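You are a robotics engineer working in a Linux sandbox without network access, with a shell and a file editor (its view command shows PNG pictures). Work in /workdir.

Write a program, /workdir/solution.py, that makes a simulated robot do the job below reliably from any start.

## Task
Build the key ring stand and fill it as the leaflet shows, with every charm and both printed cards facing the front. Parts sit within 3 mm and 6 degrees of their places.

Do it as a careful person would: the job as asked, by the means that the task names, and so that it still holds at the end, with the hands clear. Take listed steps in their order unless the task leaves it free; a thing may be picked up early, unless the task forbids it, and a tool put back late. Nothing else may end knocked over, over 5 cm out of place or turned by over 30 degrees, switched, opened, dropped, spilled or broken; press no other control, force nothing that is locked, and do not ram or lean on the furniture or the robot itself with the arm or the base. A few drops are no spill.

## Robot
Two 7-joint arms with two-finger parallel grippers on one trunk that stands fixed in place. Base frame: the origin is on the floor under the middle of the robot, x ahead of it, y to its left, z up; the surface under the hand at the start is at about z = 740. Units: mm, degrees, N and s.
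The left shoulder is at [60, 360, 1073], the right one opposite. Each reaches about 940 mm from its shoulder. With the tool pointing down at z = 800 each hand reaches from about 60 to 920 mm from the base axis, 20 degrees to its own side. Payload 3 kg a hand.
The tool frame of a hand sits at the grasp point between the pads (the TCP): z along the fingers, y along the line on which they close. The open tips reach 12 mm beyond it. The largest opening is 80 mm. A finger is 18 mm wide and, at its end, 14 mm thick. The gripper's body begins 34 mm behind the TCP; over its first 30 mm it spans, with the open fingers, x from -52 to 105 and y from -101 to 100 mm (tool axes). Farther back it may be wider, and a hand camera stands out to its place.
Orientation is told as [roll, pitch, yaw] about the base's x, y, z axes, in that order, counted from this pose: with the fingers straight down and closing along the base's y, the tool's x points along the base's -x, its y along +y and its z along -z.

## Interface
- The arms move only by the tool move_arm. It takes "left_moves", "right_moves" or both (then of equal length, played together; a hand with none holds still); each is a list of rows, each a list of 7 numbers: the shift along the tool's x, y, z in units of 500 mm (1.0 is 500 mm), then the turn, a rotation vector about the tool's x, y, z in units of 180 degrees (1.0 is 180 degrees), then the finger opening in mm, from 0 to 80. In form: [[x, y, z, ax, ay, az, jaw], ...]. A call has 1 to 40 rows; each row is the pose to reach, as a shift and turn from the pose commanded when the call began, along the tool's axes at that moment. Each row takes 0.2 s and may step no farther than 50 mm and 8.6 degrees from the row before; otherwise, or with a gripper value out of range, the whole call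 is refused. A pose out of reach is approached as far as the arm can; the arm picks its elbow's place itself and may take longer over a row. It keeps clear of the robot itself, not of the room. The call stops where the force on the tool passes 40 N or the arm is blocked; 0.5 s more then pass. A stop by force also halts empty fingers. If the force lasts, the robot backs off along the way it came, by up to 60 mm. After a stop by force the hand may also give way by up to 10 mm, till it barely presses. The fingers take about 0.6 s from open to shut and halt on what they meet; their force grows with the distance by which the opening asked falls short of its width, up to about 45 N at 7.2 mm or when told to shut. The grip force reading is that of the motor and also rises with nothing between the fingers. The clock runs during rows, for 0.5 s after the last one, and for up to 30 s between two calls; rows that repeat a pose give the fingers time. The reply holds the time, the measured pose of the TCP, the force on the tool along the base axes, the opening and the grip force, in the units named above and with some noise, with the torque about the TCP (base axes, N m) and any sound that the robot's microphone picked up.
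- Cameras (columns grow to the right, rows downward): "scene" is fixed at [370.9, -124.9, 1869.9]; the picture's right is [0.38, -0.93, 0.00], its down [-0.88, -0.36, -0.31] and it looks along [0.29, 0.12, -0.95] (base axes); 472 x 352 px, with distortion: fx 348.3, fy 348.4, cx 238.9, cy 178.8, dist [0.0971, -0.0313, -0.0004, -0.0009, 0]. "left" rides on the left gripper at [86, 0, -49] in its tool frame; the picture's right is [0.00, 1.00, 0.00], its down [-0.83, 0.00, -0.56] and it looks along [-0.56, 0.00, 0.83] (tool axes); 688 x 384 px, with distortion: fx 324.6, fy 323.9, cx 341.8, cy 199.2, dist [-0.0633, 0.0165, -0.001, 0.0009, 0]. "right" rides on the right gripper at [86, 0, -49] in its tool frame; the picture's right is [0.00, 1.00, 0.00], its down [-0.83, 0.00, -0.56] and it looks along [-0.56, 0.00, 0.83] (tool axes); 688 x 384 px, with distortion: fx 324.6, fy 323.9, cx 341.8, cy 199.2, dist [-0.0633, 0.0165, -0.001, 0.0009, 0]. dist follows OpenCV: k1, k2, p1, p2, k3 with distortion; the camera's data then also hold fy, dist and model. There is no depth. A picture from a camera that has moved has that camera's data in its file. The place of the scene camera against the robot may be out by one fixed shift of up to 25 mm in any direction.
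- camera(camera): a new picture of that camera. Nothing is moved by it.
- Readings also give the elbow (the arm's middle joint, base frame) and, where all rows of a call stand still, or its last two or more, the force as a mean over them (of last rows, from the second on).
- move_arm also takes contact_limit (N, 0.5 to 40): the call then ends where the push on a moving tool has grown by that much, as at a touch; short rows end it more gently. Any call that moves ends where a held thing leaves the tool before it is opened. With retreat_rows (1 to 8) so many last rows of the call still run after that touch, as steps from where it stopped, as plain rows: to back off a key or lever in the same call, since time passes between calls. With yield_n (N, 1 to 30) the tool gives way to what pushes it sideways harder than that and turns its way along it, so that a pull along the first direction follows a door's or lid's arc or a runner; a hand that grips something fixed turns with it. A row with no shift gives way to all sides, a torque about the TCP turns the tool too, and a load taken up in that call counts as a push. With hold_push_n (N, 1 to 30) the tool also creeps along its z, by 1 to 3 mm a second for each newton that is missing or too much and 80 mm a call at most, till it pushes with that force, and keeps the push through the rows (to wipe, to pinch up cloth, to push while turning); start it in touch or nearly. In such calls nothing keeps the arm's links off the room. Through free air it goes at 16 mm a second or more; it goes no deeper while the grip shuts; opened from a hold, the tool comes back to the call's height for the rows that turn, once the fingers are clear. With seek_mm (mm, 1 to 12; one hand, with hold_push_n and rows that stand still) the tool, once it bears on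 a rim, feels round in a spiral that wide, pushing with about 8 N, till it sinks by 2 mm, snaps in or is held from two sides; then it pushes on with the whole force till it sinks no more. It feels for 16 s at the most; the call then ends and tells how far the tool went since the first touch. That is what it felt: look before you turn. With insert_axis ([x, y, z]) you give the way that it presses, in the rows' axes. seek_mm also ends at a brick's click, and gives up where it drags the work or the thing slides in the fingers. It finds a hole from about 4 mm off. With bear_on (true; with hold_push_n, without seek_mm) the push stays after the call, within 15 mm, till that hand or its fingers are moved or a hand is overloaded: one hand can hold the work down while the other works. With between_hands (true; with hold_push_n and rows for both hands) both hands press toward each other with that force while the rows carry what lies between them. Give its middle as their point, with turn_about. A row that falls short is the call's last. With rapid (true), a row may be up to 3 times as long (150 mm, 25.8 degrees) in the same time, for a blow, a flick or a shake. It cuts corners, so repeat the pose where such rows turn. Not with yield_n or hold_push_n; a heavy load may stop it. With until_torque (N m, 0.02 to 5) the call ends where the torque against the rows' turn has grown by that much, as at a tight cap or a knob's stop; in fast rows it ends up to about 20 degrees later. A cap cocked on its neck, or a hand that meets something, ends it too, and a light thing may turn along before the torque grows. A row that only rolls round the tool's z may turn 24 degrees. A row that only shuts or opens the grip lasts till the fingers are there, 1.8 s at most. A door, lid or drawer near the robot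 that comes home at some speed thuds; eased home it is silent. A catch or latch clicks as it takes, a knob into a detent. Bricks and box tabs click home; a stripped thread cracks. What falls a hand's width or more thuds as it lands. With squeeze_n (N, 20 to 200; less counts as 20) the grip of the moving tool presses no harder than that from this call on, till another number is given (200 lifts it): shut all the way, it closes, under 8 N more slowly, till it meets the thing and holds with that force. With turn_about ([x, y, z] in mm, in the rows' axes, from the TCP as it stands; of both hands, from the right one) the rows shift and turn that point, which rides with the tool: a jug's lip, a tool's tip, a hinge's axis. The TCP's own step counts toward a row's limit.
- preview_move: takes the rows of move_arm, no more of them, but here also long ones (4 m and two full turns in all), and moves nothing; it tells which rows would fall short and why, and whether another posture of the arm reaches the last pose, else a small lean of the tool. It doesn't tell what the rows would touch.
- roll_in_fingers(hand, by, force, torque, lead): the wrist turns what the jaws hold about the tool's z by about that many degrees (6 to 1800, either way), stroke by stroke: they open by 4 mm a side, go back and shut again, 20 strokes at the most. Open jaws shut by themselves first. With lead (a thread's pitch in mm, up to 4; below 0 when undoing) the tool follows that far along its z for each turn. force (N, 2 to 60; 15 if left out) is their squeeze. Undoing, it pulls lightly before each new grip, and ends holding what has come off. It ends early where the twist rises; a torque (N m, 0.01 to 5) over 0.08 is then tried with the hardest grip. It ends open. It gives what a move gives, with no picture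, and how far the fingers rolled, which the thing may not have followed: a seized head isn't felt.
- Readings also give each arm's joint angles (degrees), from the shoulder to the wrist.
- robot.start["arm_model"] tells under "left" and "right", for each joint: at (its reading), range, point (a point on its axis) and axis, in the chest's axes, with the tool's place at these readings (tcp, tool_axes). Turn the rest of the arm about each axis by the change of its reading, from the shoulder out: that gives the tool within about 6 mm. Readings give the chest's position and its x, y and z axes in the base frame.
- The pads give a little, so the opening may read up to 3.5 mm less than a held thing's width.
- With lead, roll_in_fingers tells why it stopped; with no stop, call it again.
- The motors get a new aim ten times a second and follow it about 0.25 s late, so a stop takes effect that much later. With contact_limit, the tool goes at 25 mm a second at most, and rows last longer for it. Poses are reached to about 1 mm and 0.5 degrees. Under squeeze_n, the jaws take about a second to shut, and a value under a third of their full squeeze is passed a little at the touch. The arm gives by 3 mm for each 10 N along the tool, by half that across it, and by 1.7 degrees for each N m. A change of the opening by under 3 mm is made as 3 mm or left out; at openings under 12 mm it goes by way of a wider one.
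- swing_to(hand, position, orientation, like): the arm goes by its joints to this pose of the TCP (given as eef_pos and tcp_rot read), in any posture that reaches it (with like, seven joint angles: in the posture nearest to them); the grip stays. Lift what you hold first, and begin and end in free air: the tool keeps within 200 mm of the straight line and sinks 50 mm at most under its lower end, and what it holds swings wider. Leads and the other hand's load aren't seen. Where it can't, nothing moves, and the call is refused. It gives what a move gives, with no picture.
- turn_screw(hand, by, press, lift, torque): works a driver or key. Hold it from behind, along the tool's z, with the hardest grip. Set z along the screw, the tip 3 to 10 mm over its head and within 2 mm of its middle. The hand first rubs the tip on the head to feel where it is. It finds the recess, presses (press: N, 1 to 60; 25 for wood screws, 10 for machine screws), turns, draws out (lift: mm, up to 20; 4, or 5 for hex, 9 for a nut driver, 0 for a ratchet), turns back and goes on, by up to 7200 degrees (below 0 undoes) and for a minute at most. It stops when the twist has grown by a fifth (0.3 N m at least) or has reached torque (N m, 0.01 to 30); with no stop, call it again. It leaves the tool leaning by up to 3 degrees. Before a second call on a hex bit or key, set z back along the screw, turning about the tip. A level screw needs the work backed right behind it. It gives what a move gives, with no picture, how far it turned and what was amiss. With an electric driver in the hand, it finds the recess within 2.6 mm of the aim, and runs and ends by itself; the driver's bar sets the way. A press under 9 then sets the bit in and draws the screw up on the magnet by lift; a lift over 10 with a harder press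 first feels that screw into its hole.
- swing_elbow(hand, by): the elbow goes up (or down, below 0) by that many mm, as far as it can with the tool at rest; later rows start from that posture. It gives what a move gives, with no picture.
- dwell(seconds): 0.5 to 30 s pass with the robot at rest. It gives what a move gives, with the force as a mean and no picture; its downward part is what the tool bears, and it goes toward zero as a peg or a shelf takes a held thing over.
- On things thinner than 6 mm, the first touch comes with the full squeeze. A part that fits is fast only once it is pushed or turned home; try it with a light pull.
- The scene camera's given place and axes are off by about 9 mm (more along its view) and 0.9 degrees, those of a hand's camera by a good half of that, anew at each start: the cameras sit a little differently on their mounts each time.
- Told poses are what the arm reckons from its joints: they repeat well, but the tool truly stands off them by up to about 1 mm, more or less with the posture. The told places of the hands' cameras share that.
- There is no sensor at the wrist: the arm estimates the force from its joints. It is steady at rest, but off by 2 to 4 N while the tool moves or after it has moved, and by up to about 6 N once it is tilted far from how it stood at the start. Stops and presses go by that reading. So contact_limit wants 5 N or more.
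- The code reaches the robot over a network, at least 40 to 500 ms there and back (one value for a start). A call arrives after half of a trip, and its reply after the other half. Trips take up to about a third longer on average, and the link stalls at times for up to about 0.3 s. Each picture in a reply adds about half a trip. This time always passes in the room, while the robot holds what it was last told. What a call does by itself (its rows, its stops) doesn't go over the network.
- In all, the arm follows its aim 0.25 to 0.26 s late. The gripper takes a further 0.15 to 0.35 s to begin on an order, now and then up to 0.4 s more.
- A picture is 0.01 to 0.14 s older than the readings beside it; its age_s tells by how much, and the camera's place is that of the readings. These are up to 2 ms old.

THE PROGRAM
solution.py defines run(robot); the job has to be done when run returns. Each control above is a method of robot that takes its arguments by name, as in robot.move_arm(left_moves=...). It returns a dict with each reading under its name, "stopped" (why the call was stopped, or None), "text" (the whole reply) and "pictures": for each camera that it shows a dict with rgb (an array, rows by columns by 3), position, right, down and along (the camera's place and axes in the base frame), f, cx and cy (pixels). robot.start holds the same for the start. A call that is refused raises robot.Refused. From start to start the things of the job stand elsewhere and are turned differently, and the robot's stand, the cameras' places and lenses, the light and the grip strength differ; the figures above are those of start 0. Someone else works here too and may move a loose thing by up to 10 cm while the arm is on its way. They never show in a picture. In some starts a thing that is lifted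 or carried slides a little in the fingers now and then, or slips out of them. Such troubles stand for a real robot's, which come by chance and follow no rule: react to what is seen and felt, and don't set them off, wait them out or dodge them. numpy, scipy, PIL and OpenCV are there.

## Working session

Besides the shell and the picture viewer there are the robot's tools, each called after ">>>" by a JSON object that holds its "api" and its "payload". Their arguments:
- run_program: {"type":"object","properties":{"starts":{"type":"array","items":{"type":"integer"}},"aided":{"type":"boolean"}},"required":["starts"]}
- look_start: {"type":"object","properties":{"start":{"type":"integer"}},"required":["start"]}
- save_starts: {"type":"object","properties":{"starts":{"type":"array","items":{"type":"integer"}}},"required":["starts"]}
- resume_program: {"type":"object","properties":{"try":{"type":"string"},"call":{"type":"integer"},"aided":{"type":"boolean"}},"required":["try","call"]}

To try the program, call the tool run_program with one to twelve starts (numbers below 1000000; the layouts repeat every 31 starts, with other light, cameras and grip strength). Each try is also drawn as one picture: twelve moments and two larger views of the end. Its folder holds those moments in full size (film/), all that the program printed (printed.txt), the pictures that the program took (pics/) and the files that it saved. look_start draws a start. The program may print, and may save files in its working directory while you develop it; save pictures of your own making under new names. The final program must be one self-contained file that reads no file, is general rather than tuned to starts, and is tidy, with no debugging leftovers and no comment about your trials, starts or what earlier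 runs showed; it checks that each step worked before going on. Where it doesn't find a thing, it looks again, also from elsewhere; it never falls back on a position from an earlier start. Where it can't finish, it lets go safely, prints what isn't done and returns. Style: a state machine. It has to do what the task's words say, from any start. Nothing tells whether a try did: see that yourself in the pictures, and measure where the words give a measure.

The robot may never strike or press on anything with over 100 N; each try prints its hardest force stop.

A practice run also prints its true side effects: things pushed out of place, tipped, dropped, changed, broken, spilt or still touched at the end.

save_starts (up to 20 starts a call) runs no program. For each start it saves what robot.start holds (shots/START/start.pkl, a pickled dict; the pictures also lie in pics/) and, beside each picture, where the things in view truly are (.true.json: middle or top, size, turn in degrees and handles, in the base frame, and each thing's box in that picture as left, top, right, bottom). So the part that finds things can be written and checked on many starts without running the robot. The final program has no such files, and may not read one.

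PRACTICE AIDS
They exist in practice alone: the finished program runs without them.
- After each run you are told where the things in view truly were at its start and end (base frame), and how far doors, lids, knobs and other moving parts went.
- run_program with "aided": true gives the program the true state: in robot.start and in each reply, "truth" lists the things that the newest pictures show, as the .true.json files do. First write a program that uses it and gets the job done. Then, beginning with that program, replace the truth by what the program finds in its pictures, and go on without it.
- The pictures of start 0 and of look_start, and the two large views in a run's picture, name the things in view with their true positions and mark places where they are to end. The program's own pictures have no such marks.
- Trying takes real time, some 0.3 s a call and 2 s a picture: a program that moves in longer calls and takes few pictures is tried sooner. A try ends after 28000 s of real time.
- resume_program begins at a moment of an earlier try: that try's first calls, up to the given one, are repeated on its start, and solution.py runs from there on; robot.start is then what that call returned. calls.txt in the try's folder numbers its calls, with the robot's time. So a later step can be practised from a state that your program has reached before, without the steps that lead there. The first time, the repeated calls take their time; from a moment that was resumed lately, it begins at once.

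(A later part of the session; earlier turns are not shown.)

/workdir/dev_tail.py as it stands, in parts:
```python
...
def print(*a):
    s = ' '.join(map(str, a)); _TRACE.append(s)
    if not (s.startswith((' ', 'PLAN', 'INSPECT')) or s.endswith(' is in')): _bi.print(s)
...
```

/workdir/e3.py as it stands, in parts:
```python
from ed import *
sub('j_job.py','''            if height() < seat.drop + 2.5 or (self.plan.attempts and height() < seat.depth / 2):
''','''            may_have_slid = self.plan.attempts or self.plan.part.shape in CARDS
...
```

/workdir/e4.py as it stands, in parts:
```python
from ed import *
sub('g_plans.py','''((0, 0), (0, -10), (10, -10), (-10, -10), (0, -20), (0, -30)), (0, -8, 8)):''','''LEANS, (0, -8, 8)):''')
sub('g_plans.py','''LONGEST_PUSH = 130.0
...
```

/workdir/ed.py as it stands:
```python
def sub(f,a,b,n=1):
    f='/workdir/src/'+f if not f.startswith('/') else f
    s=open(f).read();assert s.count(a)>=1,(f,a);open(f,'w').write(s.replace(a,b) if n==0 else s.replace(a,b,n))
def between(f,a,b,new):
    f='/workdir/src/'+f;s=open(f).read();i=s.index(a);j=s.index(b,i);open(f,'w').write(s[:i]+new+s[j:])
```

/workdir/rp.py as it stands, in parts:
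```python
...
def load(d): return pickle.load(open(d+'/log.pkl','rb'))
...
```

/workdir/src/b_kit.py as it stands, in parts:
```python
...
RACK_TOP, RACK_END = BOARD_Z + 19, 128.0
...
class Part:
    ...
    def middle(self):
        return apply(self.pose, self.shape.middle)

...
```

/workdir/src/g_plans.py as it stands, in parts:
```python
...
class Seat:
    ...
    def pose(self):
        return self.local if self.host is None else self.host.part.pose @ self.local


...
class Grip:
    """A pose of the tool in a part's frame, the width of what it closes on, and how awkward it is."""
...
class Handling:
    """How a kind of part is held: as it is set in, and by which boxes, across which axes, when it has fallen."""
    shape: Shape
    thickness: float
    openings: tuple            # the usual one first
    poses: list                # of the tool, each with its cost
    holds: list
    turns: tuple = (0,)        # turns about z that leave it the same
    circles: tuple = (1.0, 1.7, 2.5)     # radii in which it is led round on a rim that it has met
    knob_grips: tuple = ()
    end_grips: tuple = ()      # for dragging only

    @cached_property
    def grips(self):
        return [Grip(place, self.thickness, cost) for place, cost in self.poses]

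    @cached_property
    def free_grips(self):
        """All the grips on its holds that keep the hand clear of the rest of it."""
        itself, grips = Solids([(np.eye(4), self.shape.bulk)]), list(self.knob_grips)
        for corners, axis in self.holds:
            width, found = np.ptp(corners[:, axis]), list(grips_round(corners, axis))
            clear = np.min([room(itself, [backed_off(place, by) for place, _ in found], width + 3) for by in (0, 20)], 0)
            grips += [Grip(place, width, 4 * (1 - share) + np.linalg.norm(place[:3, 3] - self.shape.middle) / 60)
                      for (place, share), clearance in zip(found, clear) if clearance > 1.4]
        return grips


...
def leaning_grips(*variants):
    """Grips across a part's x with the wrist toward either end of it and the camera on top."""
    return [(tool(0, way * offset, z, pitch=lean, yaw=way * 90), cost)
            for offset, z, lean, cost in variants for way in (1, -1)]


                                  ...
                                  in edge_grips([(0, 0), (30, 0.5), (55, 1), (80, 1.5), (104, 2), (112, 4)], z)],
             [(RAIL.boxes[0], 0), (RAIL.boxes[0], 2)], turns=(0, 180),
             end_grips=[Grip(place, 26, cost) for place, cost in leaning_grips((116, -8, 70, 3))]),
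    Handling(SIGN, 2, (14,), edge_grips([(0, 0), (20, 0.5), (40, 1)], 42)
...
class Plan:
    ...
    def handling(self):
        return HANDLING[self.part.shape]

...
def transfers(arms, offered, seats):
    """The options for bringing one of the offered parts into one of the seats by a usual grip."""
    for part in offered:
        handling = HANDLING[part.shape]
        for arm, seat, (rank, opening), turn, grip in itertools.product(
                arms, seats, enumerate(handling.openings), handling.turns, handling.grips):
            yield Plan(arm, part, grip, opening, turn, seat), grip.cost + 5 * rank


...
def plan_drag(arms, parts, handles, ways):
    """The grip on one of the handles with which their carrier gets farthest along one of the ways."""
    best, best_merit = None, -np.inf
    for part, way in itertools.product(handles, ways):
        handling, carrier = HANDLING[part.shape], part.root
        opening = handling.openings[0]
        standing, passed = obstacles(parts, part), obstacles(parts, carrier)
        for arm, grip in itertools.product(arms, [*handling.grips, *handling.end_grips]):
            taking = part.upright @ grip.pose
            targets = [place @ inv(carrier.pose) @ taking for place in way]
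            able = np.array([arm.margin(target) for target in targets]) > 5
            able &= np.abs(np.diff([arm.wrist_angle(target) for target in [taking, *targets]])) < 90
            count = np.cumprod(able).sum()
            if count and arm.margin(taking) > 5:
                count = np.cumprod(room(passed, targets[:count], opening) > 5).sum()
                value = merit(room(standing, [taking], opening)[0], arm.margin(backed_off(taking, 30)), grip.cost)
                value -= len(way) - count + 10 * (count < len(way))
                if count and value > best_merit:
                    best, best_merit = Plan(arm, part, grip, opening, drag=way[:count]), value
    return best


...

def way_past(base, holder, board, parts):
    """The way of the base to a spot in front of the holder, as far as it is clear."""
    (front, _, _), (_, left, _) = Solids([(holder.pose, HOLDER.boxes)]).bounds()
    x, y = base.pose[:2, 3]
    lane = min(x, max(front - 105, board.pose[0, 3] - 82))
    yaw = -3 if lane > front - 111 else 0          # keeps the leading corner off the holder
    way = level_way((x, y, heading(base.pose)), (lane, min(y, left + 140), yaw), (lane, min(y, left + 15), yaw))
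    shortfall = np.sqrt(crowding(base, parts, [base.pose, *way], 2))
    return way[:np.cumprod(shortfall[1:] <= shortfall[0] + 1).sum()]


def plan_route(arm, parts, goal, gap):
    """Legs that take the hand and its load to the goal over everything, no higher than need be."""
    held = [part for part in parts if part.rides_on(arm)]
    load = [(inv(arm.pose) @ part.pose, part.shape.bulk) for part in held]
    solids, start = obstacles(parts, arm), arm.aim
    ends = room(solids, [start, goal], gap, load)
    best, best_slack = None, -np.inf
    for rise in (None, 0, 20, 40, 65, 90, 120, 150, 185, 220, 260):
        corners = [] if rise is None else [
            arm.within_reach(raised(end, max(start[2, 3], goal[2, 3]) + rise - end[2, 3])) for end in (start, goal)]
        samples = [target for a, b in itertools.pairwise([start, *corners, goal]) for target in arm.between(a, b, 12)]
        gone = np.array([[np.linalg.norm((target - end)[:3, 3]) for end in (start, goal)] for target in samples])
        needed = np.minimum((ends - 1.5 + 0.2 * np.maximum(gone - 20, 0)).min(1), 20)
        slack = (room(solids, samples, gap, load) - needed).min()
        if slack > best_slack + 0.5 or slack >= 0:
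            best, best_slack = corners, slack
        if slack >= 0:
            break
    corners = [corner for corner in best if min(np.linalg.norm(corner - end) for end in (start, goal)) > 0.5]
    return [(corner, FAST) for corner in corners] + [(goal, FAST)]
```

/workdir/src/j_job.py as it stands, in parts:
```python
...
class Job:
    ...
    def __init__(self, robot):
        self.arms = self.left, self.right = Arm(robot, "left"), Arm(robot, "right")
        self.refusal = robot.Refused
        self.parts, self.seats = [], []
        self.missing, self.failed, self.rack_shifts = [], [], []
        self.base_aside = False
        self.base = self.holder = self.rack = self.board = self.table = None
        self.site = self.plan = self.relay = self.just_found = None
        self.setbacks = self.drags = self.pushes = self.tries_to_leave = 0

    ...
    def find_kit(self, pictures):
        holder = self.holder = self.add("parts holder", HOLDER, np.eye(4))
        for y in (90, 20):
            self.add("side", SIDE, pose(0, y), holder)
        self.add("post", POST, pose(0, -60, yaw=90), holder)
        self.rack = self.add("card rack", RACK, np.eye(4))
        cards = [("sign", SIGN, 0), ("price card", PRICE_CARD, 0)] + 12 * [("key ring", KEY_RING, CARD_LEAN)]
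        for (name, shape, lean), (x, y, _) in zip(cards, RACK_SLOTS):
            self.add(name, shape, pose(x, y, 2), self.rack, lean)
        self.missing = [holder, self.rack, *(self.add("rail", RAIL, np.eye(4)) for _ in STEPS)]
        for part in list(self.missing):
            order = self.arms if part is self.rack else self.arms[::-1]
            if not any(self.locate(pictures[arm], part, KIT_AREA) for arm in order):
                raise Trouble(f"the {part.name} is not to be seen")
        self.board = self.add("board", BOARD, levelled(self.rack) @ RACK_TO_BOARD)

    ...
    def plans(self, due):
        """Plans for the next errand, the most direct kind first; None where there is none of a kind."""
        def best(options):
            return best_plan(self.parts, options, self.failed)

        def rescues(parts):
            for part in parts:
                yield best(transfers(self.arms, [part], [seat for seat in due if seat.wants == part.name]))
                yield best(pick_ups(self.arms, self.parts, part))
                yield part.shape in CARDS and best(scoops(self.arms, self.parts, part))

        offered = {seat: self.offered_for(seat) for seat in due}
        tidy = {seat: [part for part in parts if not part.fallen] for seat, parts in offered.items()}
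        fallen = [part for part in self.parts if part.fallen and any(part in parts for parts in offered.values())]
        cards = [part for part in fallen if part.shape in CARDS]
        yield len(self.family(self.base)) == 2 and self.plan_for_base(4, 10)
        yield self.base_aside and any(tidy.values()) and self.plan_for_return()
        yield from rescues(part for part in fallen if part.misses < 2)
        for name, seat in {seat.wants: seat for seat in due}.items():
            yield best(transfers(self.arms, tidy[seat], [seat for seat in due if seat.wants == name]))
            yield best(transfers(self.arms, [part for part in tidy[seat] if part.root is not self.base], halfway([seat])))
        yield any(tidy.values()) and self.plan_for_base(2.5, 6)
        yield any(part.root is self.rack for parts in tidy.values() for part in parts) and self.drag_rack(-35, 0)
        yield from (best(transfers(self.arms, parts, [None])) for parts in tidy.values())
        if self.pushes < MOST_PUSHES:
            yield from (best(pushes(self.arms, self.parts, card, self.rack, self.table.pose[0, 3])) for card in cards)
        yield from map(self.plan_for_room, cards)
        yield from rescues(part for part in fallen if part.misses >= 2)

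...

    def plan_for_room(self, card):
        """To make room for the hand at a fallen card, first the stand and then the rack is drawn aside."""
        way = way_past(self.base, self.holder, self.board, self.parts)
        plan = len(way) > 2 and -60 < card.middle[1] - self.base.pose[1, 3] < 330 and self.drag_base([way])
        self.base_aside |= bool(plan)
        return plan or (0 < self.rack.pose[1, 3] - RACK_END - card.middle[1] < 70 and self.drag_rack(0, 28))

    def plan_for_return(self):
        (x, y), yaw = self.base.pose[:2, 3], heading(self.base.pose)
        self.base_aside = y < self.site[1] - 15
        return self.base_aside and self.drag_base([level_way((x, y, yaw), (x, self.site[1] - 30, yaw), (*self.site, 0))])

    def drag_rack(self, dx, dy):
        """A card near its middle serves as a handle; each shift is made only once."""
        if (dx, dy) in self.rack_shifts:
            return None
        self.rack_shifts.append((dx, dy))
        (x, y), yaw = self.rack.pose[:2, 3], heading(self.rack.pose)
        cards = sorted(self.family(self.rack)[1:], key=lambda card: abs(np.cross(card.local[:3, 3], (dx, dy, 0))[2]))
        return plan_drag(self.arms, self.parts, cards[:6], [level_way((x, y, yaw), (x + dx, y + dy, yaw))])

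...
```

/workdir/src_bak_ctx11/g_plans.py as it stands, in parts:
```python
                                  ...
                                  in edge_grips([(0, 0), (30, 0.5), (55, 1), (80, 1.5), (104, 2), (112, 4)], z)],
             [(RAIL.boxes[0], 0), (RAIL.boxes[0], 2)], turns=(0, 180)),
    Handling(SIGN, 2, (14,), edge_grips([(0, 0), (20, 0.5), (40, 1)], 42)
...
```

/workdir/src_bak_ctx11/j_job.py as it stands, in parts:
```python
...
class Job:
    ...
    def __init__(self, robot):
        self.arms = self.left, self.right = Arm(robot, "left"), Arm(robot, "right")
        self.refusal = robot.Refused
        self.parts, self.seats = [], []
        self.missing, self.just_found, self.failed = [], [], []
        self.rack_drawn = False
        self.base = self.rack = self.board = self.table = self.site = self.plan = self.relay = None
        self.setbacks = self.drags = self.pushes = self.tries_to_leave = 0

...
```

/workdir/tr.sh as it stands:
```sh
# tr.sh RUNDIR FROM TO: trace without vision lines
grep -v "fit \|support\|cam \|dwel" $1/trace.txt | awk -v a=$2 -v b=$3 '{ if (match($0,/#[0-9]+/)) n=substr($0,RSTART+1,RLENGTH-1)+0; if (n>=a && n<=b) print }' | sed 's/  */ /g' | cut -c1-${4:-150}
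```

View /workdir/v/x.png

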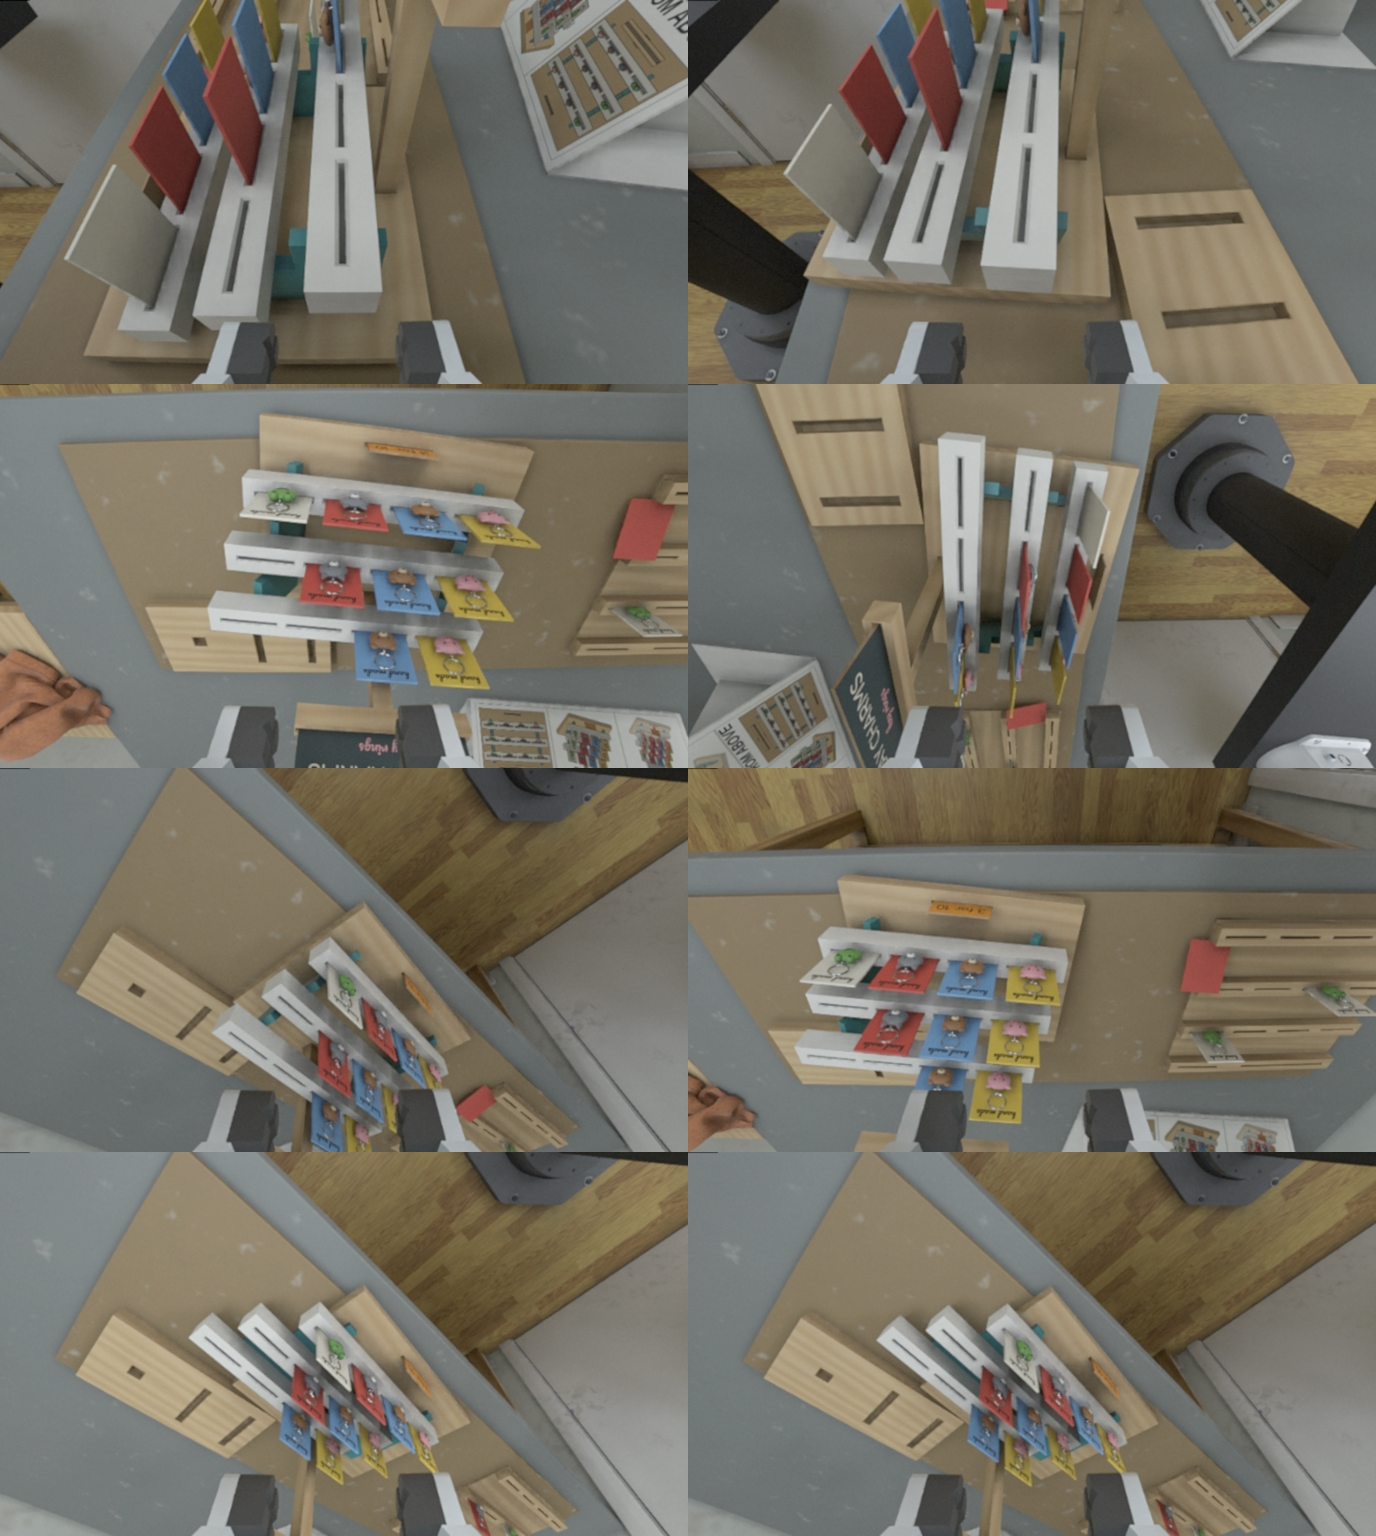

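```bash
cd /workdir && sh tr.sh runs/045_start9 202 252 170 | cut -c1-150; echo; sh tr.sh runs/045_start9 906 930 260
```

```text
 #203 350s move l n25 [ 639.7 239.8 1059.7] e [-0.3 -0.2 -0.3 -0.1 -0.2 -0. ] F [-0.4 0.1 0. ] gap 14.1 0.0 
 #204 352s swin l n0 [ 440.1 345.2 1060.5] e [-199.9 105.2 0.5 0.1 -0.2 -0.2] F [-0.6 -0.9 -0.6] gap 14.1 0.1 
 #205 356s move r n22 [ 708.1 -150.5 866. ] e [-0.3 1. 0.2 0.3 0.2 0.1] F [ 0. 3.9 -2.5] gap 37.8 0.0 
 #208 360s move r n5 [ 709.1 -124.4 855.2] e [-0.4 -0. 0.4 0.1 -0. 0.1] F [ 1.7 4.2 -5. ] gap 37.8 0.1 
 #209 361s move r n1 [ 709.2 -124.4 855. ] e [-0.3 -0. 0.2 0.2 -0. 0.1] F [ 1.8 4.2 -5.1] gap 25.7 32.7 
 [drag]
 #210 363s move r n6 [ 688.8 -155.4 857. ] e [ 0.6 1.9 0.2 -0.1 -0.3 -0.6] F [ 5.6 11.5 -6.5] gap 25.7 33.3 
 #211 365s move r n1 [ 688.7 -154.1 857.3] e [ 0.5 3.2 0.5 -0. -0.3 -0.6] F [ 1.3 7.1 -5.1] gap 37.8 0.1 
 #212 366s move r n3 [ 686.3 -185.6 868. ] e [-0.6 -0.1 1.1 -0.1 -0.4 -0.1] F [ 0.6 6.7 -4.5] gap 37.8 0.1 
 [choose]
PLAN @214 left rail -> drag [ 0. 116. -8.] [-0. -0.94 -0.34] 26
 [take]
 #215 376s move r n22 [ 641.5 -240.2 1060.3] e [ 1.5 -0.2 0.3 -0. -0. 0.4] F [ 2.8 1.3 -1.9] gap 37.8 0.1 
 #216 378s swin r n0 [ 439.8 -345.4 1060.1] e [-200.2 -105.4 0.1 -0. -0.3 -0.1] F [3.2 2.7 0.2] gap 37.8 0.2 
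 #217 382s move l n21 [708.1 115.1 865.1] e [ 0.3 0. -1.2 -0.1 0.3 -0.2] F [ 0. -1.1 2.5] gap 38.1 0.0 
 #220 386s move l n5 [705.4 88. 855.3] e [-0. 0.2 0.5 0.3 0. -0. ] F [ 0.9 -0.1 1.2] gap 38.1 0.1 
 #221 387s move l n1 [705.6 88.1 854.8] e [ 0.2 0.3 -0. 0.3 0. -0. ] F [ 1.1 -0.4 1.1] gap 25.7 32.9 
 [drag]
 #222 388s move l n6 [690.4 60.8 857.2] e [ 2. 3.7 0.4 0.1 -0.2 0.4] F [3.8 4.8 1.4] gap 25.7 32.6 
 #223 390s move l n6 [685. 24.5 857.4] e [ 1. 3.8 0.6 0. -0.2 -0. ] F [0.2 5.7 2.5] gap 25.7 33.1 
 #224 392s move l n6 [685.3 -13.7 857.5] e [ 1.3 4.1 0.7 0.1 -0. -0.2] F [0.4 6.1 3.2] gap 25.7 33.0 
 #225 394s move l n6 [685.2 -52.6 857.6] e [ 1.2 3.6 0.8 0. -0.1 -0. ] F [1. 5.4 3.4] gap 25.7 33.3 
 #226 395s move l n4 [685.9 -72.2 857.5] e [ 1.9 3.3 0.7 0. -0.2 -0. ] F [1.2 6.3 2.9] gap 25.7 32.9 
 #227 397s move l n1 [686.3 -70.2 857.8] e [ 2.3 5.3 1. -0.1 -0.2 -0.3] F [0.4 0.4 0.5] gap 37.6 0.1 
 #228 399s move l n3 [686. -47.3 867.6] e [ 0.5 -0. 0.7 -0.1 -0.2 0.3] F [ 1.2 -1.5 0.6] gap 37.6 0.1 
 [search]
 #231 405s move l n21 [ 641.6 240. 1060.4] e [ 1.6 0. 0.4 -0. -0. -0.1] F [ 0. -0.5 0. ] gap 37.6 0.0 
 #232 407s swin l n0 [ 439.8 344.8 1060.2] e [-200.2 104.8 0.2 -0.3 -0.1 -0.2] F [ 0.6 -0.1 0. ] gap 37.6 0.0 
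 #233 409s move r n6 [ 579.8 -188.9 1029.1] e [-0.6 0.1 -0.9 -0.2 0.2 0.2] F [1.1 1.6 1.9] gap 37.8 0.1 
 #236 412s move r n3 [ 640.1 -239.3 1059.9] e [ 0.1 0.7 -0.1 0.2 0.1 -0.2] F [ 1.8 2.8 -0.6] gap 37.8 0.0 
 #237 414s swin r n0 [ 439.4 -344.5 1059.6] e [-200.6 -104.5 -0.4 0. 0.1 -0.1] F [3.2 1.3 3.5] gap 37.8 0.0 
 #238 417s move l n7 [ 653.5 271.7 1029.2] e [ 1. 1.3 -0.8 0.4 0.2 0.4] F [-0.9 1.1 -0.8] gap 37.6 0.1 
 [choose]
 [recover]
 #241 438s move l n10 [786.6 136.5 940.6] e [-1.3 -1.2 0.6 0. -0.2 -0.1] F [ 0.2 -0.6 -0.1] gap 13.6 0.1 
 #244 442s move l n12 [788.4 137.2 940.4] e [ 0.5 -0.5 0.4 -0.1 0.3 -0.3] F [-0.5 0.1 -0.6] gap 13.6 0.0 
 #247 446s move l n12 [788.4 137.9 939.4] e [ 0.5 0.2 -0.6 0.1 0.2 0.1] F [-0.5 0. 0.1] gap 13.6 0.1 
 #250 450s move l n12 [787.3 137.8 939.4] e [-0.6 0.1 -0.6 -0. -0.1 -0.4] F [0.1 0.5 0.1] gap 13.6 0.2 
 lettering [[651, 960], [0, 0], [92, 960], [0, 0]]
FOUND price card fallen [788. 137. 763.] x [ 0.43 0.2 -0.88] z [ 0.9 -0.02 0.43]
 [choose]
PLAN @252 left price card -> push [788. 188. 775.] [ 0. 0. -1.] [0. 0. 0.] [0. 0. 1.] 0
 [push]

 #906 2220s move l n25 [513.6 97.6 938.8] e [-0.7 0.4 -1.2 0.4 0.4 -0.1] F [-1.5 -0.8 -0.6] gap 14.1 0.1 
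 lettering [[103, 960], [0, 0], [640, 960], [0, 0]]
FOUND price card fallen [526. 112. 742.] x [-0.05 -0.02 -1. ] z [ 1. -0.01 -0.05]
 [choose]
the price card has to wait
 [choose]
PLAN @908 left white -> white key ring in row 1 [ 0. 11. 52.] [ 0. 0. -1.] 2
 [take]
 #909 2240s move l n14 [587.7 272.2 852.9] e [ 0.4 -0.6 0. -0.2 -0.1 0.1] F [-1.4 -2. 0.6] gap 14.1 0.1 
 #912 2244s move l n5 [587.8 271.4 822.5] e [ 0.3 -0.4 0.1 0.1 -0. 0.1] F [-1.7 -0.2 -0.5] gap 14.1 0.0 
 #913 2245s move l n1 [587.8 271.3 822.5] e [ 0.3 -0.5 0.1 0.1 -0. 0.1] F [-1.6 -0.4 -0.5] gap 1.3 33.3 
 #914 2246s move l n5 [587.3 271.4 850.7] e [-0.2 -0.4 0.3 0.1 -0.1 0.1] F [-0.1 -0.2 -0.6] gap 1.3 33.6 
 [set_in]
 #915 2250s move l n17 [587.3 269.8 851.6] e [ 10.8 516.7 -36.1 0.4 -0.7 5.5] F [-1.1 0.1 0. ] gap 1.3 33.2 stopped in row 1 (left hand): the arm was blocked (forearm on something outside); the commanded pose is now the measured one
set_in: stopped in row 1 (left hand): the arm was blocked (forearm on something outside); the commanded pose is now the measured one
 [examine]
 #916 2253s move l n13 [ 639.7 240.1 1059.8] e [-0.3 0.1 -0.2 0.2 -0. -0.3] F [-1.2 0.1 1.1] gap 1.3 32.7 
 #917 2256s swin l n0 [ 620.1 59.8 1110.2] e [ -19.9 -180.2 50.2 -50.1 0.2 -0. ] F [-0.3 0. 1.1] gap 1.3 33.1 
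 #918 2258s swin r n0 [ 619.4 -32. 1171.3] e [179.5 313.2 111. 23.3 -23.2 87.5] F [ 1.9 0.8 -1.9] gap 0.0 25.8 
 #921 2265s swin l n0 [ 619.8 59.9 1110. ] e [ -0.1 -0.1 -0.2 0.4 137.9 115.7] F [0. 0.4 0.5] gap 1.3 32.6 
 lettering [[47, 74], [0, 78], [1, 240], [0, 240]]
 colour white [0.37 0.34 0.28]
 #924 2268s move r n3 [ 618.1 -63.2 1222.7] e [-0.7 -0.7 -0.2 -0.1 0.1 0.1] F [ 0.1 3. -3.1] gap 0.0 25.4 
 [regrip]
 #925 2270s swin r n0 [ 440.5 -344.6 1059.9] e [-178.3 -282.1 -163. -23.6 23.6 -88. ] F [2.2 3. 0. ] gap 0.0 25.9 
 #926 2275s swin l n0 [ 551.2 -217.2 1109.8] e [ -68.6 -277.1 -0.1 40. 36.6 79.7] F [-0.6 -0.4 0.8] gap 1.3 33.1 
PLAN @926 left white -> white key ring in row 1 [ 0. 10. 52.] [ 0. 0. -1.] 2
 [set_in]
 #927 2277s move l n7 [ 539.8 -222.3 1094. ] e [-36.7 24.8 206.6 2.1 0.8 -2. ] F [-1.6 0.4 0.2] gap 1.3 32.5 stopped in row 2 (right hand): the arm was blocked; the commanded pose is now the measured one
set_in: stopped in row 2 (right hand): the arm was blocked; the commanded pose is now the measured one
 [set_in]
 #928 2282s move l n20 [586.1 269.8 847.4] e [-1.5 -1.2 -2.8 -0.1 0.2 -0.1] F [-0.4 -0.3 0.5] gap 1.3 32.9 
```

```bash
cd /workdir && cat > t81.py <<'E'
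from rp import *
L=load('runs/045_start9')
for c in [909,914,915,916,926,927,928,943,955,971,983,984,1002,1015,1016,1017,1018,1019,1022,1036]:
    n,a,r=L['log'][c-L['offset']]
    print(c,n,np.round(r['left_eef_pos']),np.round(r['left_tcp_rot']),np.round(r['left_joint angles']),np.round(r['left_elbow']),'R',np.round(r['right_eef_pos']),np.round(r['right_elbow']))
for c in (915,927,955,1016): print(L['log'][c-L['offset']][2]['text'][:600].split('time')[0]);print()
print(L['log'][915-L['offset']][1]['left_moves'][:3])
E
python t81.py
```

```text
909 move_arm [588. 272. 853.] [  0.  -0. -89.] [ 17.  18.  -7. 131.   5.  30. -83.] [ 233.  319. 1347.] R [ 441. -345. 1060.] [ -21. -347. 1389.]
914 move_arm [587. 271. 851.] [  1.   0. -88.] [ 17.  19.  -7. 131.   4.  30. -81.] [ 234.  318. 1346.] R [ 441. -345. 1060.] [ -21. -347. 1389.]
915 move_arm [587. 270. 852.] [  1.   0. -88.] [-49.  35.  58. 128. -48.  42. -46.] [ 255.  479. 1306.] R [ 441. -344. 1060.] [ -20. -347. 1389.]
916 move_arm [ 640.  240. 1060.] [ 0.  0. -0.] [-43.  15.  59. 110. -14.  64.  21.] [ 198.  392. 1368.] R [ 441. -344. 1060.] [ -20. -347. 1389.]
926 swing_to [ 551. -217. 1110.] [  0.   0. -94.] [ 47.  46.   7.  43.  -5.  90. -43.] [ 249.  146. 1231.] R [ 441. -345. 1060.] [ -20. -346. 1389.]
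927 move_arm [ 540. -222. 1094.] [ -1.   2. -96.] [ 42.  49.  20.  42. -16.  93. -41.] [ 256.  144. 1220.] R [ 439. -347. 1057.] [ -19. -345. 1389.]
928 move_arm [586. 270. 847.] [  0.   0. -88.] [  6.  19.   3. 131.  -2.  30. -77.] [ 239.  335. 1345.] R [ 439. -347. 1057.] [ -19. -345. 1389.]
943 move_arm [ 579. -235.  911.] [  1.  -0. -94.] [ 26.  68.  52.  51. -48.  77. -30.] [ 314.  167. 1144.] R [ 439. -346. 1058.] [ -20. -346. 1389.]
955 move_arm [ 542. -224. 1094.] [ -1.   2. -96.] [ 43.  50.  18.  40. -15.  94. -41.] [ 256.  140. 1214.] R [ 439. -346. 1059.] [ -21. -346. 1389.]
971 move_arm [588. 271. 852.] [  1.   0. -89.] [-51.  37.  59. 127. -50.  43. -46.] [ 256.  488. 1301.] R [ 439. -347. 1058.] [ -21. -346. 1389.]
983 move_arm [ 574. -241.  923.] [  0.   0. -94.] [ 23.  82.  83.  46. -80.  91. -26.] [ 319.  164. 1109.] R [ 440. -345. 1060.] [ -22. -346. 1389.]
984 move_arm [582.  96. 924.] [  1.  -0. -90.] [-44.  78.  91. 114. -80.  85. -20.] [ 341.  513. 1141.] R [ 440. -345. 1060.] [ -22. -346. 1389.]
1002 move_arm [587. 270. 850.] [  0.   0. -88.] [-48.  35.  57. 127. -47.  42. -47.] [ 256.  477. 1306.] R [ 440. -344. 1060.] [ -22. -346. 1389.]
1015 move_arm [581.  90. 934.] [  1.   0. -90.] [-42.  79.  93. 113. -80.  88. -20.] [ 344.  508. 1136.] R [ 440. -345. 1060.] [ -21. -346. 1389.]
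1016 swing_to [561. 112. 908.] [  1.   1. -91.] [-47.  73.  88. 119. -77.  80. -20.] [ 327.  525. 1164.] R [ 441. -344. 1060.] [ -21. -346. 1389.]
1017 move_arm [559. 110. 908.] [  1.   0. -91.] [-47.  73.  88. 119. -77.  80. -20.] [ 326.  526. 1164.] R [ 441. -344. 1060.] [ -21. -346. 1389.]
1018 move_arm [558. 109. 909.] [  0.   0. -91.] [-47.  73.  88. 120. -76.  80. -20.] [ 326.  526. 1165.] R [ 441. -344. 1060.] [ -21. -346. 1389.]
1019 move_arm [557. 109. 912.] [  0.   0. -89.] [-47.  72.  88. 119. -76.  80. -18.] [ 326.  525. 1166.] R [ 441. -344. 1060.] [ -21. -346. 1389.]
1022 move_arm [556. 109. 914.] [  0.   0. -86.] [-47.  71.  88. 120. -75.  79. -16.] [ 324.  525. 1171.] R [ 441. -344. 1060.] [ -21. -346. 1389.]
1036 move_arm [548. 104. 935.] [ -1.  -1. -71.] [-48.  67.  89. 120. -70.  77.  -1.] [ 316.  523. 1194.] R [ 441. -344. 1060.] [ -21. -346. 1389.]








[[4.308400590434758e-05, 0.00022852569264068733, -0.02868102091777996, 3.128035785317127e-13, -5.897292484870183e-14, -9.333090800005268e-20, 0.0], [0.00012925201771304273, 0.0006855770779218346, -0.08604306275333988, 3.128035785317127e-13, -5.897292484870183e-14, -9.333090800005268e-20, 0.0], [0.00017233602361727663, 0.0009141027705622946, -0.11472408367112007, 3.128035785317127e-13, -5.897292484870183e-14, -9.333090800005268e-20, 0.0]]
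```

View /workdir/runs/045_start9/film.png

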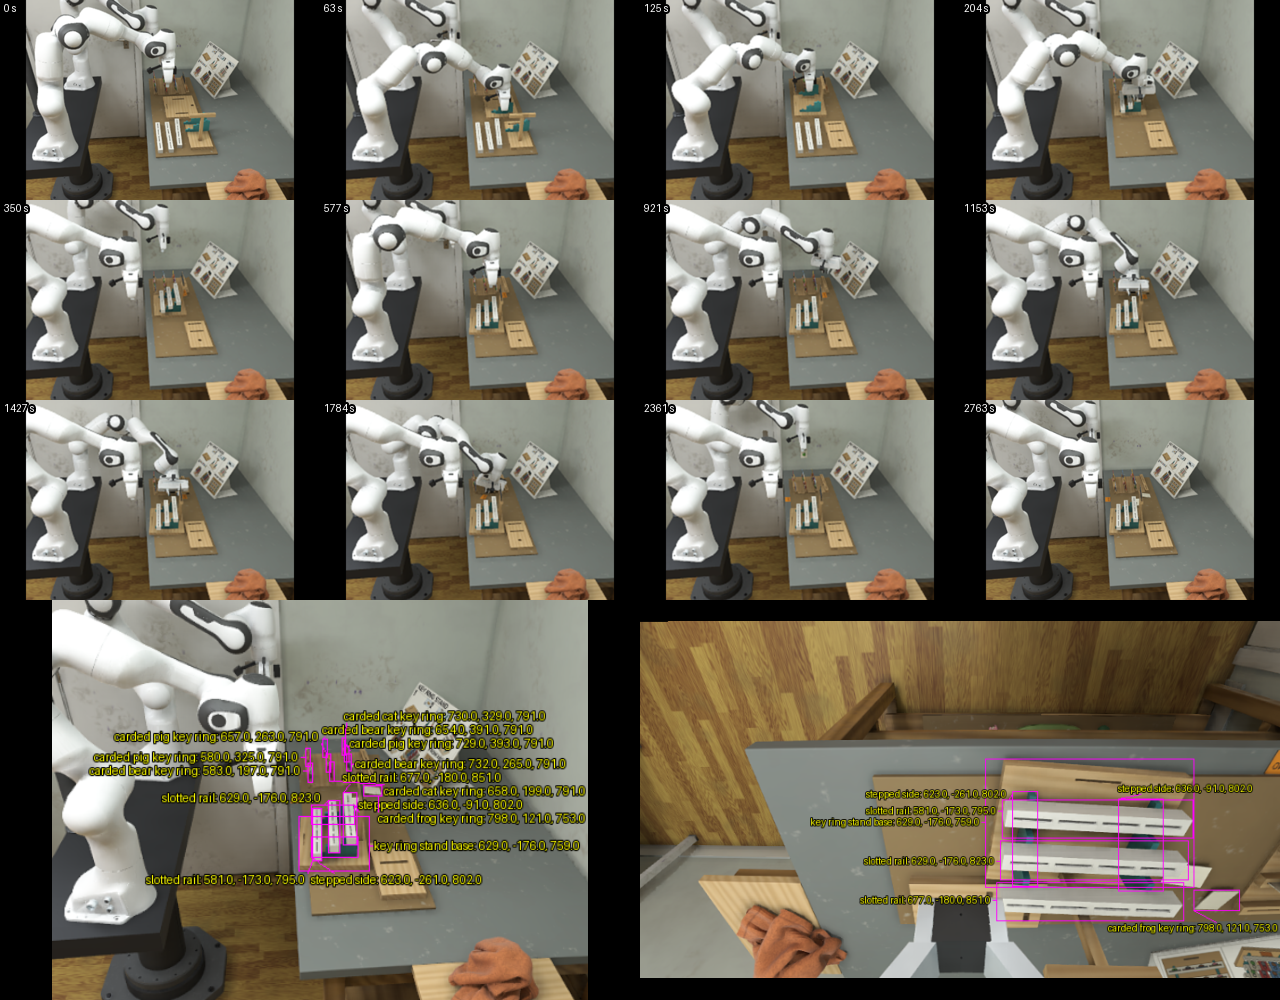

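```bash
cd /workdir && cp -r src src_bak_ctx12 && cat ed.py && cat t71.py && cat mk.py && cat dev_tail.py | head -120
```

```text
def sub(f,a,b,n=1):
    f='/workdir/src/'+f if not f.startswith('/') else f
    s=open(f).read();assert s.count(a)>=1,(f,a);open(f,'w').write(s.replace(a,b) if n==0 else s.replace(a,b,n))
def between(f,a,b,new):
    f='/workdir/src/'+f;s=open(f).read();i=s.index(a);j=s.index(b,i);open(f,'w').write(s[:i]+new+s[j:])
# why no push: best option by each limit
from mc import *
def show(p): return p and '%s %.0f %s z%s x%s'%(p.arm.side,p.opening,p.entry[:3,3].round(),p.entry[:3,2].round(1),p.entry[:3,0].round(1))
def why(job,card,options,n=4):
    sol=obstacles(job.parts,card);rows=[]
    for plan,cost in options:
        o,s=plan.stations();m=min(plan.arm.margin(t) for t in o+s)
        r=room(sol,o+s,plan.opening) if m>-30 else np.array([-99.]);rows.append((r.min(),m,r.argmin(),plan,cost))
    print(' ',len(rows),'options')
    for r,m,k,plan,cost in sorted(rows,key=lambda e:-min(e[0],e[1]))[:n]:
        T=sum(plan.stations(),[])[k]
        who=[(p.name,int(np.argmin(Solids([(T,hand_boxes(plan.opening))]).clearances(obstacles([p]))))) for p in job.parts if p is not card and room(obstacles([p]),[T],plan.opening)[0]<1.5]
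        print('  room %.1f at %d margin %.0f'%(r,k,m),show(plan),plan.sweep and (plan.sweep[-1]-plan.sweep[0])[:2,3].round(),who)
if __name__=='__main__':
  for f in sys.argv[1:]:
    job,card=get(f if '/' in f else 'mc/%s.pkl'%f)
    if os.environ.get('A'): job.base.local=way_past(job.base,job.holder,job.board,[p for p in job.parts if p is not card])[-1]
    if os.environ.get('E'): job.parts=[p for p in job.parts if p is card or not(p.shape is KEY_RING and p.root is job.rack)]
    print(f,card.name,card.middle.round(),where(job,card),card.pose[:3,1],'rack',job.rack.pose[:3,3].round())
    print('  ways',[(round(a),round(l),float(round(c,1))) for a,l,c in slides(card,obstacles(job.parts,card),job.rack,job.table.pose[0,3])])
    t=time.time();why(job,card,pushes(job.arms,job.parts,card,job.rack,job.table.pose[0,3]));print('  %.0fs'%(time.time()-t))
    if os.environ.get('G'): why(job,card,pick_ups(job.arms,job.parts,card));why(job,card,scoops(job.arms,job.parts,card))
"""mk.py [final] | [stop N] [resume RUNDIR CALL] [hook FILE]"""
import sys,glob,pickle,base64
src=''.join(open(f).read() for f in sorted(glob.glob('/workdir/src/[a-y]_*.py')))
a=sys.argv[1:]
if 'final' not in a:
    cfg=''
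    if 'stop' in a: cfg+=f"_STOP_AFTER = {a[a.index('stop')+1]}\n"
    if 'hook' in a: cfg+=open(a[a.index('hook')+1]).read()+'\n'
    if 'resume' in a:
        d,c=a[a.index('resume')+1:][:2];L=pickle.load(open(d+'/log.pkl','rb'))
        print('snapshots at',list(L['snaps']))
        st=dict(L['log'][0][2]);st['pictures']={k:{kk:vv for kk,vv in v.items() if kk!='rgb'} for k,v in st['pictures'].items()}
        if 'scene' in a: L['snaps'][int(c)]=pickle.load(open(a[a.index('scene')+1],'rb'))[1]
        cfg+='_RESUME = %r\n'%base64.b64encode(pickle.dumps(dict(start=st,snap=L['snaps'][int(c)],call=int(c)))).decode()
    src+=open('/workdir/dev_tail.py').read().replace('#CONFIG\n',cfg)
open('/workdir/solution.py','w').write(src)


# ================= development wrapper =================
import pickle as _pickle, base64 as _b64, time as _time, traceback as _tb
np.set_printoptions(precision=2, suppress=True, linewidth=200)
import builtins as _bi
_TRACE = []
def print(*a):
    s = ' '.join(map(str, a)); _TRACE.append(s)
    if not (s.startswith((' ', 'PLAN', 'INSPECT')) or s.endswith(' is in')): _bi.print(s)
_SHAPES = {k: v for k, v in globals().items() if isinstance(v, Shape)}
class _Logged:
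    def __init__(s, robot, start):
        s.robot, s.start, s.log, s.t, s.last = robot, start, [('start', None, start)], 0, 'left'
        s.Refused = robot.Refused
    def err(s, a, r, rows):
        arm = getattr(s.job, a); T = tool(*r[a + '_eef_pos'], *r[a + '_tcp_rot']); aim = arm.aim
        if rows: aim = aim @ from_vector(np.array(rows[-1][:6]) * np.repeat([500, 180], 3))
        return np.r_[(T - aim)[:3, 3], to_vector(T @ inv(aim))[3:]].round(1)
    def __getattr__(s, name):
        def call(**k):
            r = getattr(s.robot, name)(**k); s.log.append((name, k, r)); s.t = r.get('time', s.t)
            if name != 'camera':
                side = [a for a in ('left', 'right') if a + '_moves' in k] or [k.get('hand', 'left')]
                if name == 'dwell': side = [s.last]
                s.last = side[-1]
                a = side[0]; rows = k.get(a + '_moves', [])
                snd = [l for l in r['text'].split('\n') if 'sound' in l.lower() or 'reach' in l.lower()]
                print(f"    #{len(s.log)-1+_OFFSET} {s.t:.0f}s {name[:4]} {''.join(x[0] for x in side)} n{len(rows)}", np.array(r[a + '_eef_pos']), 'e', s.err(a, r, rows), 'F', np.array(r[a + '_wrist_force']).round(1),
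                      'gap', r[a + '_finger_gap'], r[a + '_grasp_force'], r['stopped'] or '', *snd)
            else:
                print(f"    #{len(s.log)-1+_OFFSET} cam {k['camera']}")
            return r
        return call
def _snapshot(job):
    def ref(c):
        if c is None: return None
        for a in job.arms:
            if c is a.grasp: return a.side
        return job.parts.index(c)
    simple = {k: v for k, v in vars(job).items() if isinstance(v, (int, float, bool, str, np.ndarray, type(None)))}
    return dict(parts=[(p.name, [k for k, v in _SHAPES.items() if v is p.shape][0], p.local, ref(p.carrier), p.lean) for p in job.parts],
                seats={s.label: ref(s.part) if s.part in job.parts else 0 for s in job.seats if s.part}, fallen=[p.fallen for p in job.parts],
                origins=[p.origin and (p.origin.local, p.origin.host and ref(p.origin.host.part)) for p in job.parts], found=[ref(p) for p in [job.just_found] if p], simple=simple, rack_shifts=job.rack_shifts[:],
                arms=[{k: v for k, v in vars(a).items() if isinstance(v, (int, float, np.ndarray))} for a in job.arms])
def _restore(job, snap):
    job.parts = [Part(n, _SHAPES[s], np.eye(4)) for n, s, *_ in snap['parts']]
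    for p, (n, s, local, c, lean) in zip(job.parts, snap['parts']):
        p.local, p.lean, p.carrier = local, lean, None if c is None else job.parts[c]
    vars(job).update(snap['simple']); job.rack_shifts = snap.get('rack_shifts', [(-35, 0)] * snap['simple'].get('rack_drawn', 0))[:]
    job.base = job.parts[0]; job.rack = [p for p in job.parts if p.shape is RACK][0]
    job.board = next((p for p in job.parts if p.shape is BOARD), None) or Part('board', BOARD, levelled(job.rack) @ RACK_TO_BOARD)
    job.seats = leaflet(job.base)
    if isinstance(snap['seats'], list):
        old = [s.label for s in job.seats[:8]] + [f'{c} key ring in row {r}' for c, r in zip('yellow blue red white red red white white blue blue yellow yellow'.split(), '111123322332')]
        snap = dict(snap, seats={l: k for l, k in zip(old, snap['seats']) if k is not None})
    for s in job.seats: s.part = job.parts[snap['seats'][s.label]] if s.label in snap['seats'] else None
    for p, f, o in zip(job.parts, snap.get('fallen', []), snap.get('origins', [])):
        p.fallen = f; p.origin = o and Seat('former place', p.name, o[0], None if o[1] is None else Seat('', '', None, part=job.parts[o[1]]))
    job.just_found = next((job.parts[k] for k in snap.get('found', [])), None); job.holder = [p for p in job.parts if p.shape is HOLDER][0]
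    for a, d in zip(job.arms, snap['arms']): vars(a).update(d)
    if job.board not in job.parts: job.parts.insert(1, job.board)
    job.table = next((p for p in job.parts if p.shape is TABLE), None)
    if not job.table:
        r = job.rack.pose; job.table = Part('table', TABLE, pose(505.7 + 50 * (r[0, 3] > 728), 580 + 50 * round((r[1, 3] - 270) / 50), TABLE_Z)); job.parts.insert(1, job.table)
        job.left.wall = job.table.pose[1, 3]
_fit, _support = fit, support
def fit(pictures, parts, doubts, *a, **k):
    before = {p: p.pose for p in doubts}
    r = _fit(pictures, parts, doubts, *a, **k)
    if _VERBOSE[0]:
        for p in doubts: print('      fit', p.name, to_vector(inv(before[p]) @ p.pose))
    return r
def support(pictures, parts, wanted, *a, **k):
    r = _support(pictures, parts, wanted, *a, **k)
    if _VERBOSE[0]: print('      support', wanted[0].name, np.round(r, 2))
    return r
_astray = Job.astray
def _astray2(self, picture, parts):
    if len(parts) > 1:
        v = _VERBOSE[0]; _VERBOSE[0] = False
        self.measure(picture, self.base)
        for seat in self.seats:
            if seat.part in parts:
                found, quality = self.seen_pose(picture, seat.part)
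                print("INSPECT", seat.label, to_vector(inv(seat.part.pose) @ found).round(1), round(quality, 2))
        r = _astray(self, picture, parts); _VERBOSE[0] = v
        return r
    return _astray(self, picture, parts)
Job.astray = _astray2
_face_forward = face_forward
def face_forward(card, counts):
    print('      lettering', counts.tolist()); _face_forward(card, counts)
_sort_out = Job.sort_out
def _sort_out2(self, ring, colour):
    print('      colour', ring.name, colour.round(3)); _sort_out(self, ring, colour)
Job.sort_out = _sort_out2
_VERBOSE = [False]; _OFFSET = 0; _RESUME = None; _STOP_AFTER = None; _HOOK = None
#CONFIG
def run(robot):
    global _OFFSET
    snaps = {}
    res = _pickle.loads(_b64.b64decode(_RESUME)) if _RESUME else None
    R = _Logged(robot, res['start'] if res else robot.start)
    job = R.job = Job(R)
    if res:
        _restore(job, res['snap']); _OFFSET = res['call']
    count = [0]
    for st in State:
        def wrap(name, f):
            def g():
                if name == 'survey' and res and not snaps:
                    return State.CHOOSE
                _VERBOSE[0] = name != 'survey'
                if name == 'choose':
                    try: snaps[len(R.log) - 1 + _OFFSET] = _snapshot(job)
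                    except Exception as e: print('no snapshot', e)
                    count[0] += 1
                    if _STOP_AFTER and count[0] > _STOP_AFTER: return None
                print(f"  [{name}]")
```

```bash
cd /workdir && python - <<'E'
from ed import *
between('j_job.py','    def plan_for_room(self, card):','    def drag_rack(','''    def plan_for_room(self, card):
        """The rack is drawn aside to make room for the hand at a card that lies at its end."""
        return 0 < self.rack.pose[1, 3] - RACK_END - card.middle[1] < 70 and self.drag_rack(0, 28)

''')
sub('j_job.py','        yield self.base_aside and any(tidy.values()) and self.plan_for_return()\n','')
sub('j_job.py','        self.base_aside = False\n','')
sub('j_job.py','self.base = self.holder = self.rack','self.base = self.rack')
sub('j_job.py','holder = self.holder = self.add','holder = self.add')
sub('g_plans.py','    end_grips: tuple = ()      # for dragging only\n','')
sub('g_plans.py''',''', turns=(0, 180),
             end_grips=[Grip(place, 26, cost) for place, cost in leaning_grips((116, -8, 70, 3))]),''',', turns=(0, 180)),')
sub('g_plans.py','[*handling.grips, *handling.end_grips]','handling.grips')
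between('g_plans.py','def way_past(','def plan_route(','')
E
grep -n "way_past\|end_grips\|base_aside\|self.holder" src/*.py; python mk.py; cat mc.py | head -70; sed -n 120,200p dev_tail.py
```

```text
# offline: planner against my rough physics, perfect perception
from t15 import *
from phys import *
from rp import snapshot,restore
import io,contextlib
def get(f):
    st,snap,k=pickle.load(open(f,'rb'));job=layout(st);restore(job,snap);card=job.parts[k]
    for arm in job.arms: arm.aim=arm.pose=arm.rest;arm.gap=14
    return job,card
def where(job,card): return '%s n%s'%(apply(inv(job.board.pose),card.middle).round().astype(int).tolist(),card.pose[:3,0].round(1).tolist())
def trial(f):
    job,card=get(f);log=[];t=time.time();start=where(job,card);res=None
    others=[p for p in job.parts if p is not card]
    for n in range(60):
        if card.middle[2]<700: res='FLOOR';break
        job.just_found=card
        try:
            with contextlib.redirect_stdout(io.StringIO()) as out: s=job.choose()
        except Trouble as e: res='NONE';pickle.dump((pickle.load(open(f,'rb'))[0],snapshot(job),job.parts.index(card)),open('mcf/'+f[-9:-4]+'e.pkl','wb'));break
        p=job.plan
        if s is State.CHOOSE:
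            log.append('wait');pickle.dump((pickle.load(open(f,'rb'))[0],snapshot(job),job.parts.index(card)),open('mcf/'+f[-9:],'wb'))
            if card.shape is PRICE_CARD: res='NONE';break
            continue
        if s is State.INSPECT: res='NONE';break
        if s is State.PUSH:
            job.pushes+=1;before=card.middle;card.local=pushed(card,others,p);d=(p.sweep[-1]-p.sweep[0])[:2,3]
            log.append('push%s>%s'%(d.round().astype(int).tolist(),(card.middle-before)[:2].round().astype(int).tolist()))
            if np.linalg.norm((card.middle-before)[:2]-d)>0.7*np.linalg.norm(d): job.failed.append(p.key)
        elif s is State.PICK_UP:
            kind='scoop' if p.sweep else 'charm' if p.grip.width>20 else 'edge' if lies_low(p.taking) else 'grip';log.append(kind)
            end=where(job,card);card.put(np.eye(4),job.left.grasp);due=[x for x in job.due() if x.wants==card.name]
            res='ok' if best_plan(job.parts,transfers(job.arms,[card],due),[]) else 'SEAT';card.put(np.eye(4),None);break
        elif p.drag:
            c=p.part.root;shift=p.drag[-1]@inv(c.pose);x,y,z=apply(inv(c.pose),card.middle);lo,hi=Solids([(np.eye(4),c.shape.boxes)]).bounds()
            if lo[0]<x<hi[0] and lo[1]<y<hi[1] and z>-15: card.local=shift@card.local
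            c.local=p.drag[-1];card.local=simulate(card,others,card.pose);log.append('drag %s %s %s'%(c.name[-4:],p.arm.side[0],shift[:2,3].round().astype(int).tolist()))
        elif p.seat is None: res='HANDOVER';break
        else:
            p.part.put(p.seat.local,p.seat.host.part,lean_of(p.part))
            if any(p.seat is d for d in job.due()): p.seat.part=p.part
            if not log or log[-1][0]!='.': log.append('')
            log[-1]+='.'
    print(f[3:-4],res,card.name,start,' '.join(log),'' if res in('ok','SEAT') else where(job,card),'%.0fs'%(time.time()-t),flush=True)
if __name__=='__main__':
    for f in sys.argv[1:]: trial(f)
                print(f"  [{name}]")
                r = f()
                if name == 'recover':
                    p = job.plan.part; print('FOUND', p.name, 'fallen' if p.fallen else 'seated', p.middle.round(), 'x', p.pose[:3, 0], 'z', p.pose[:3, 2])
                if r in (State.TAKE, State.PICK_UP, State.HAND_OVER, State.PUSH) or name == 'regrip':
                    p = job.relay if r is State.HAND_OVER else job.plan
                    print(f"PLAN @{len(R.log)-1+_OFFSET}", p.arm.side, p.part.name, '->', p.seat.label if p.seat else 'drag' if p.drag else 'push' if isinstance(p, Push) else 'scoop' if p.sweep else 'free', *([] if p.seat or p.drag or p.part.held else [p.entry[:3, 3].round(), p.entry[:3, 2]]),
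                          np.round(p.grip.pose[:3, 3]), p.grip.pose[:3, 2], p.grip.width)
                return r
            return g
        setattr(job, st.value, wrap(st.value, getattr(job, st.value)))
    if _HOOK: _HOOK(job, R)
    try:
        job.run()
    except Exception:
        print(_tb.format_exc())
    finally:
        if getattr(robot, 'replay', False) is not True:
            _pickle.dump(dict(log=R.log, snaps=snaps, offset=_OFFSET, resumed=res), open('log.pkl', 'wb'))
        print('END', R.t)
        if getattr(robot, 'replay', False) is not True: open('trace.txt', 'w').write('\n'.join(_TRACE) + '\n')
    return job
```

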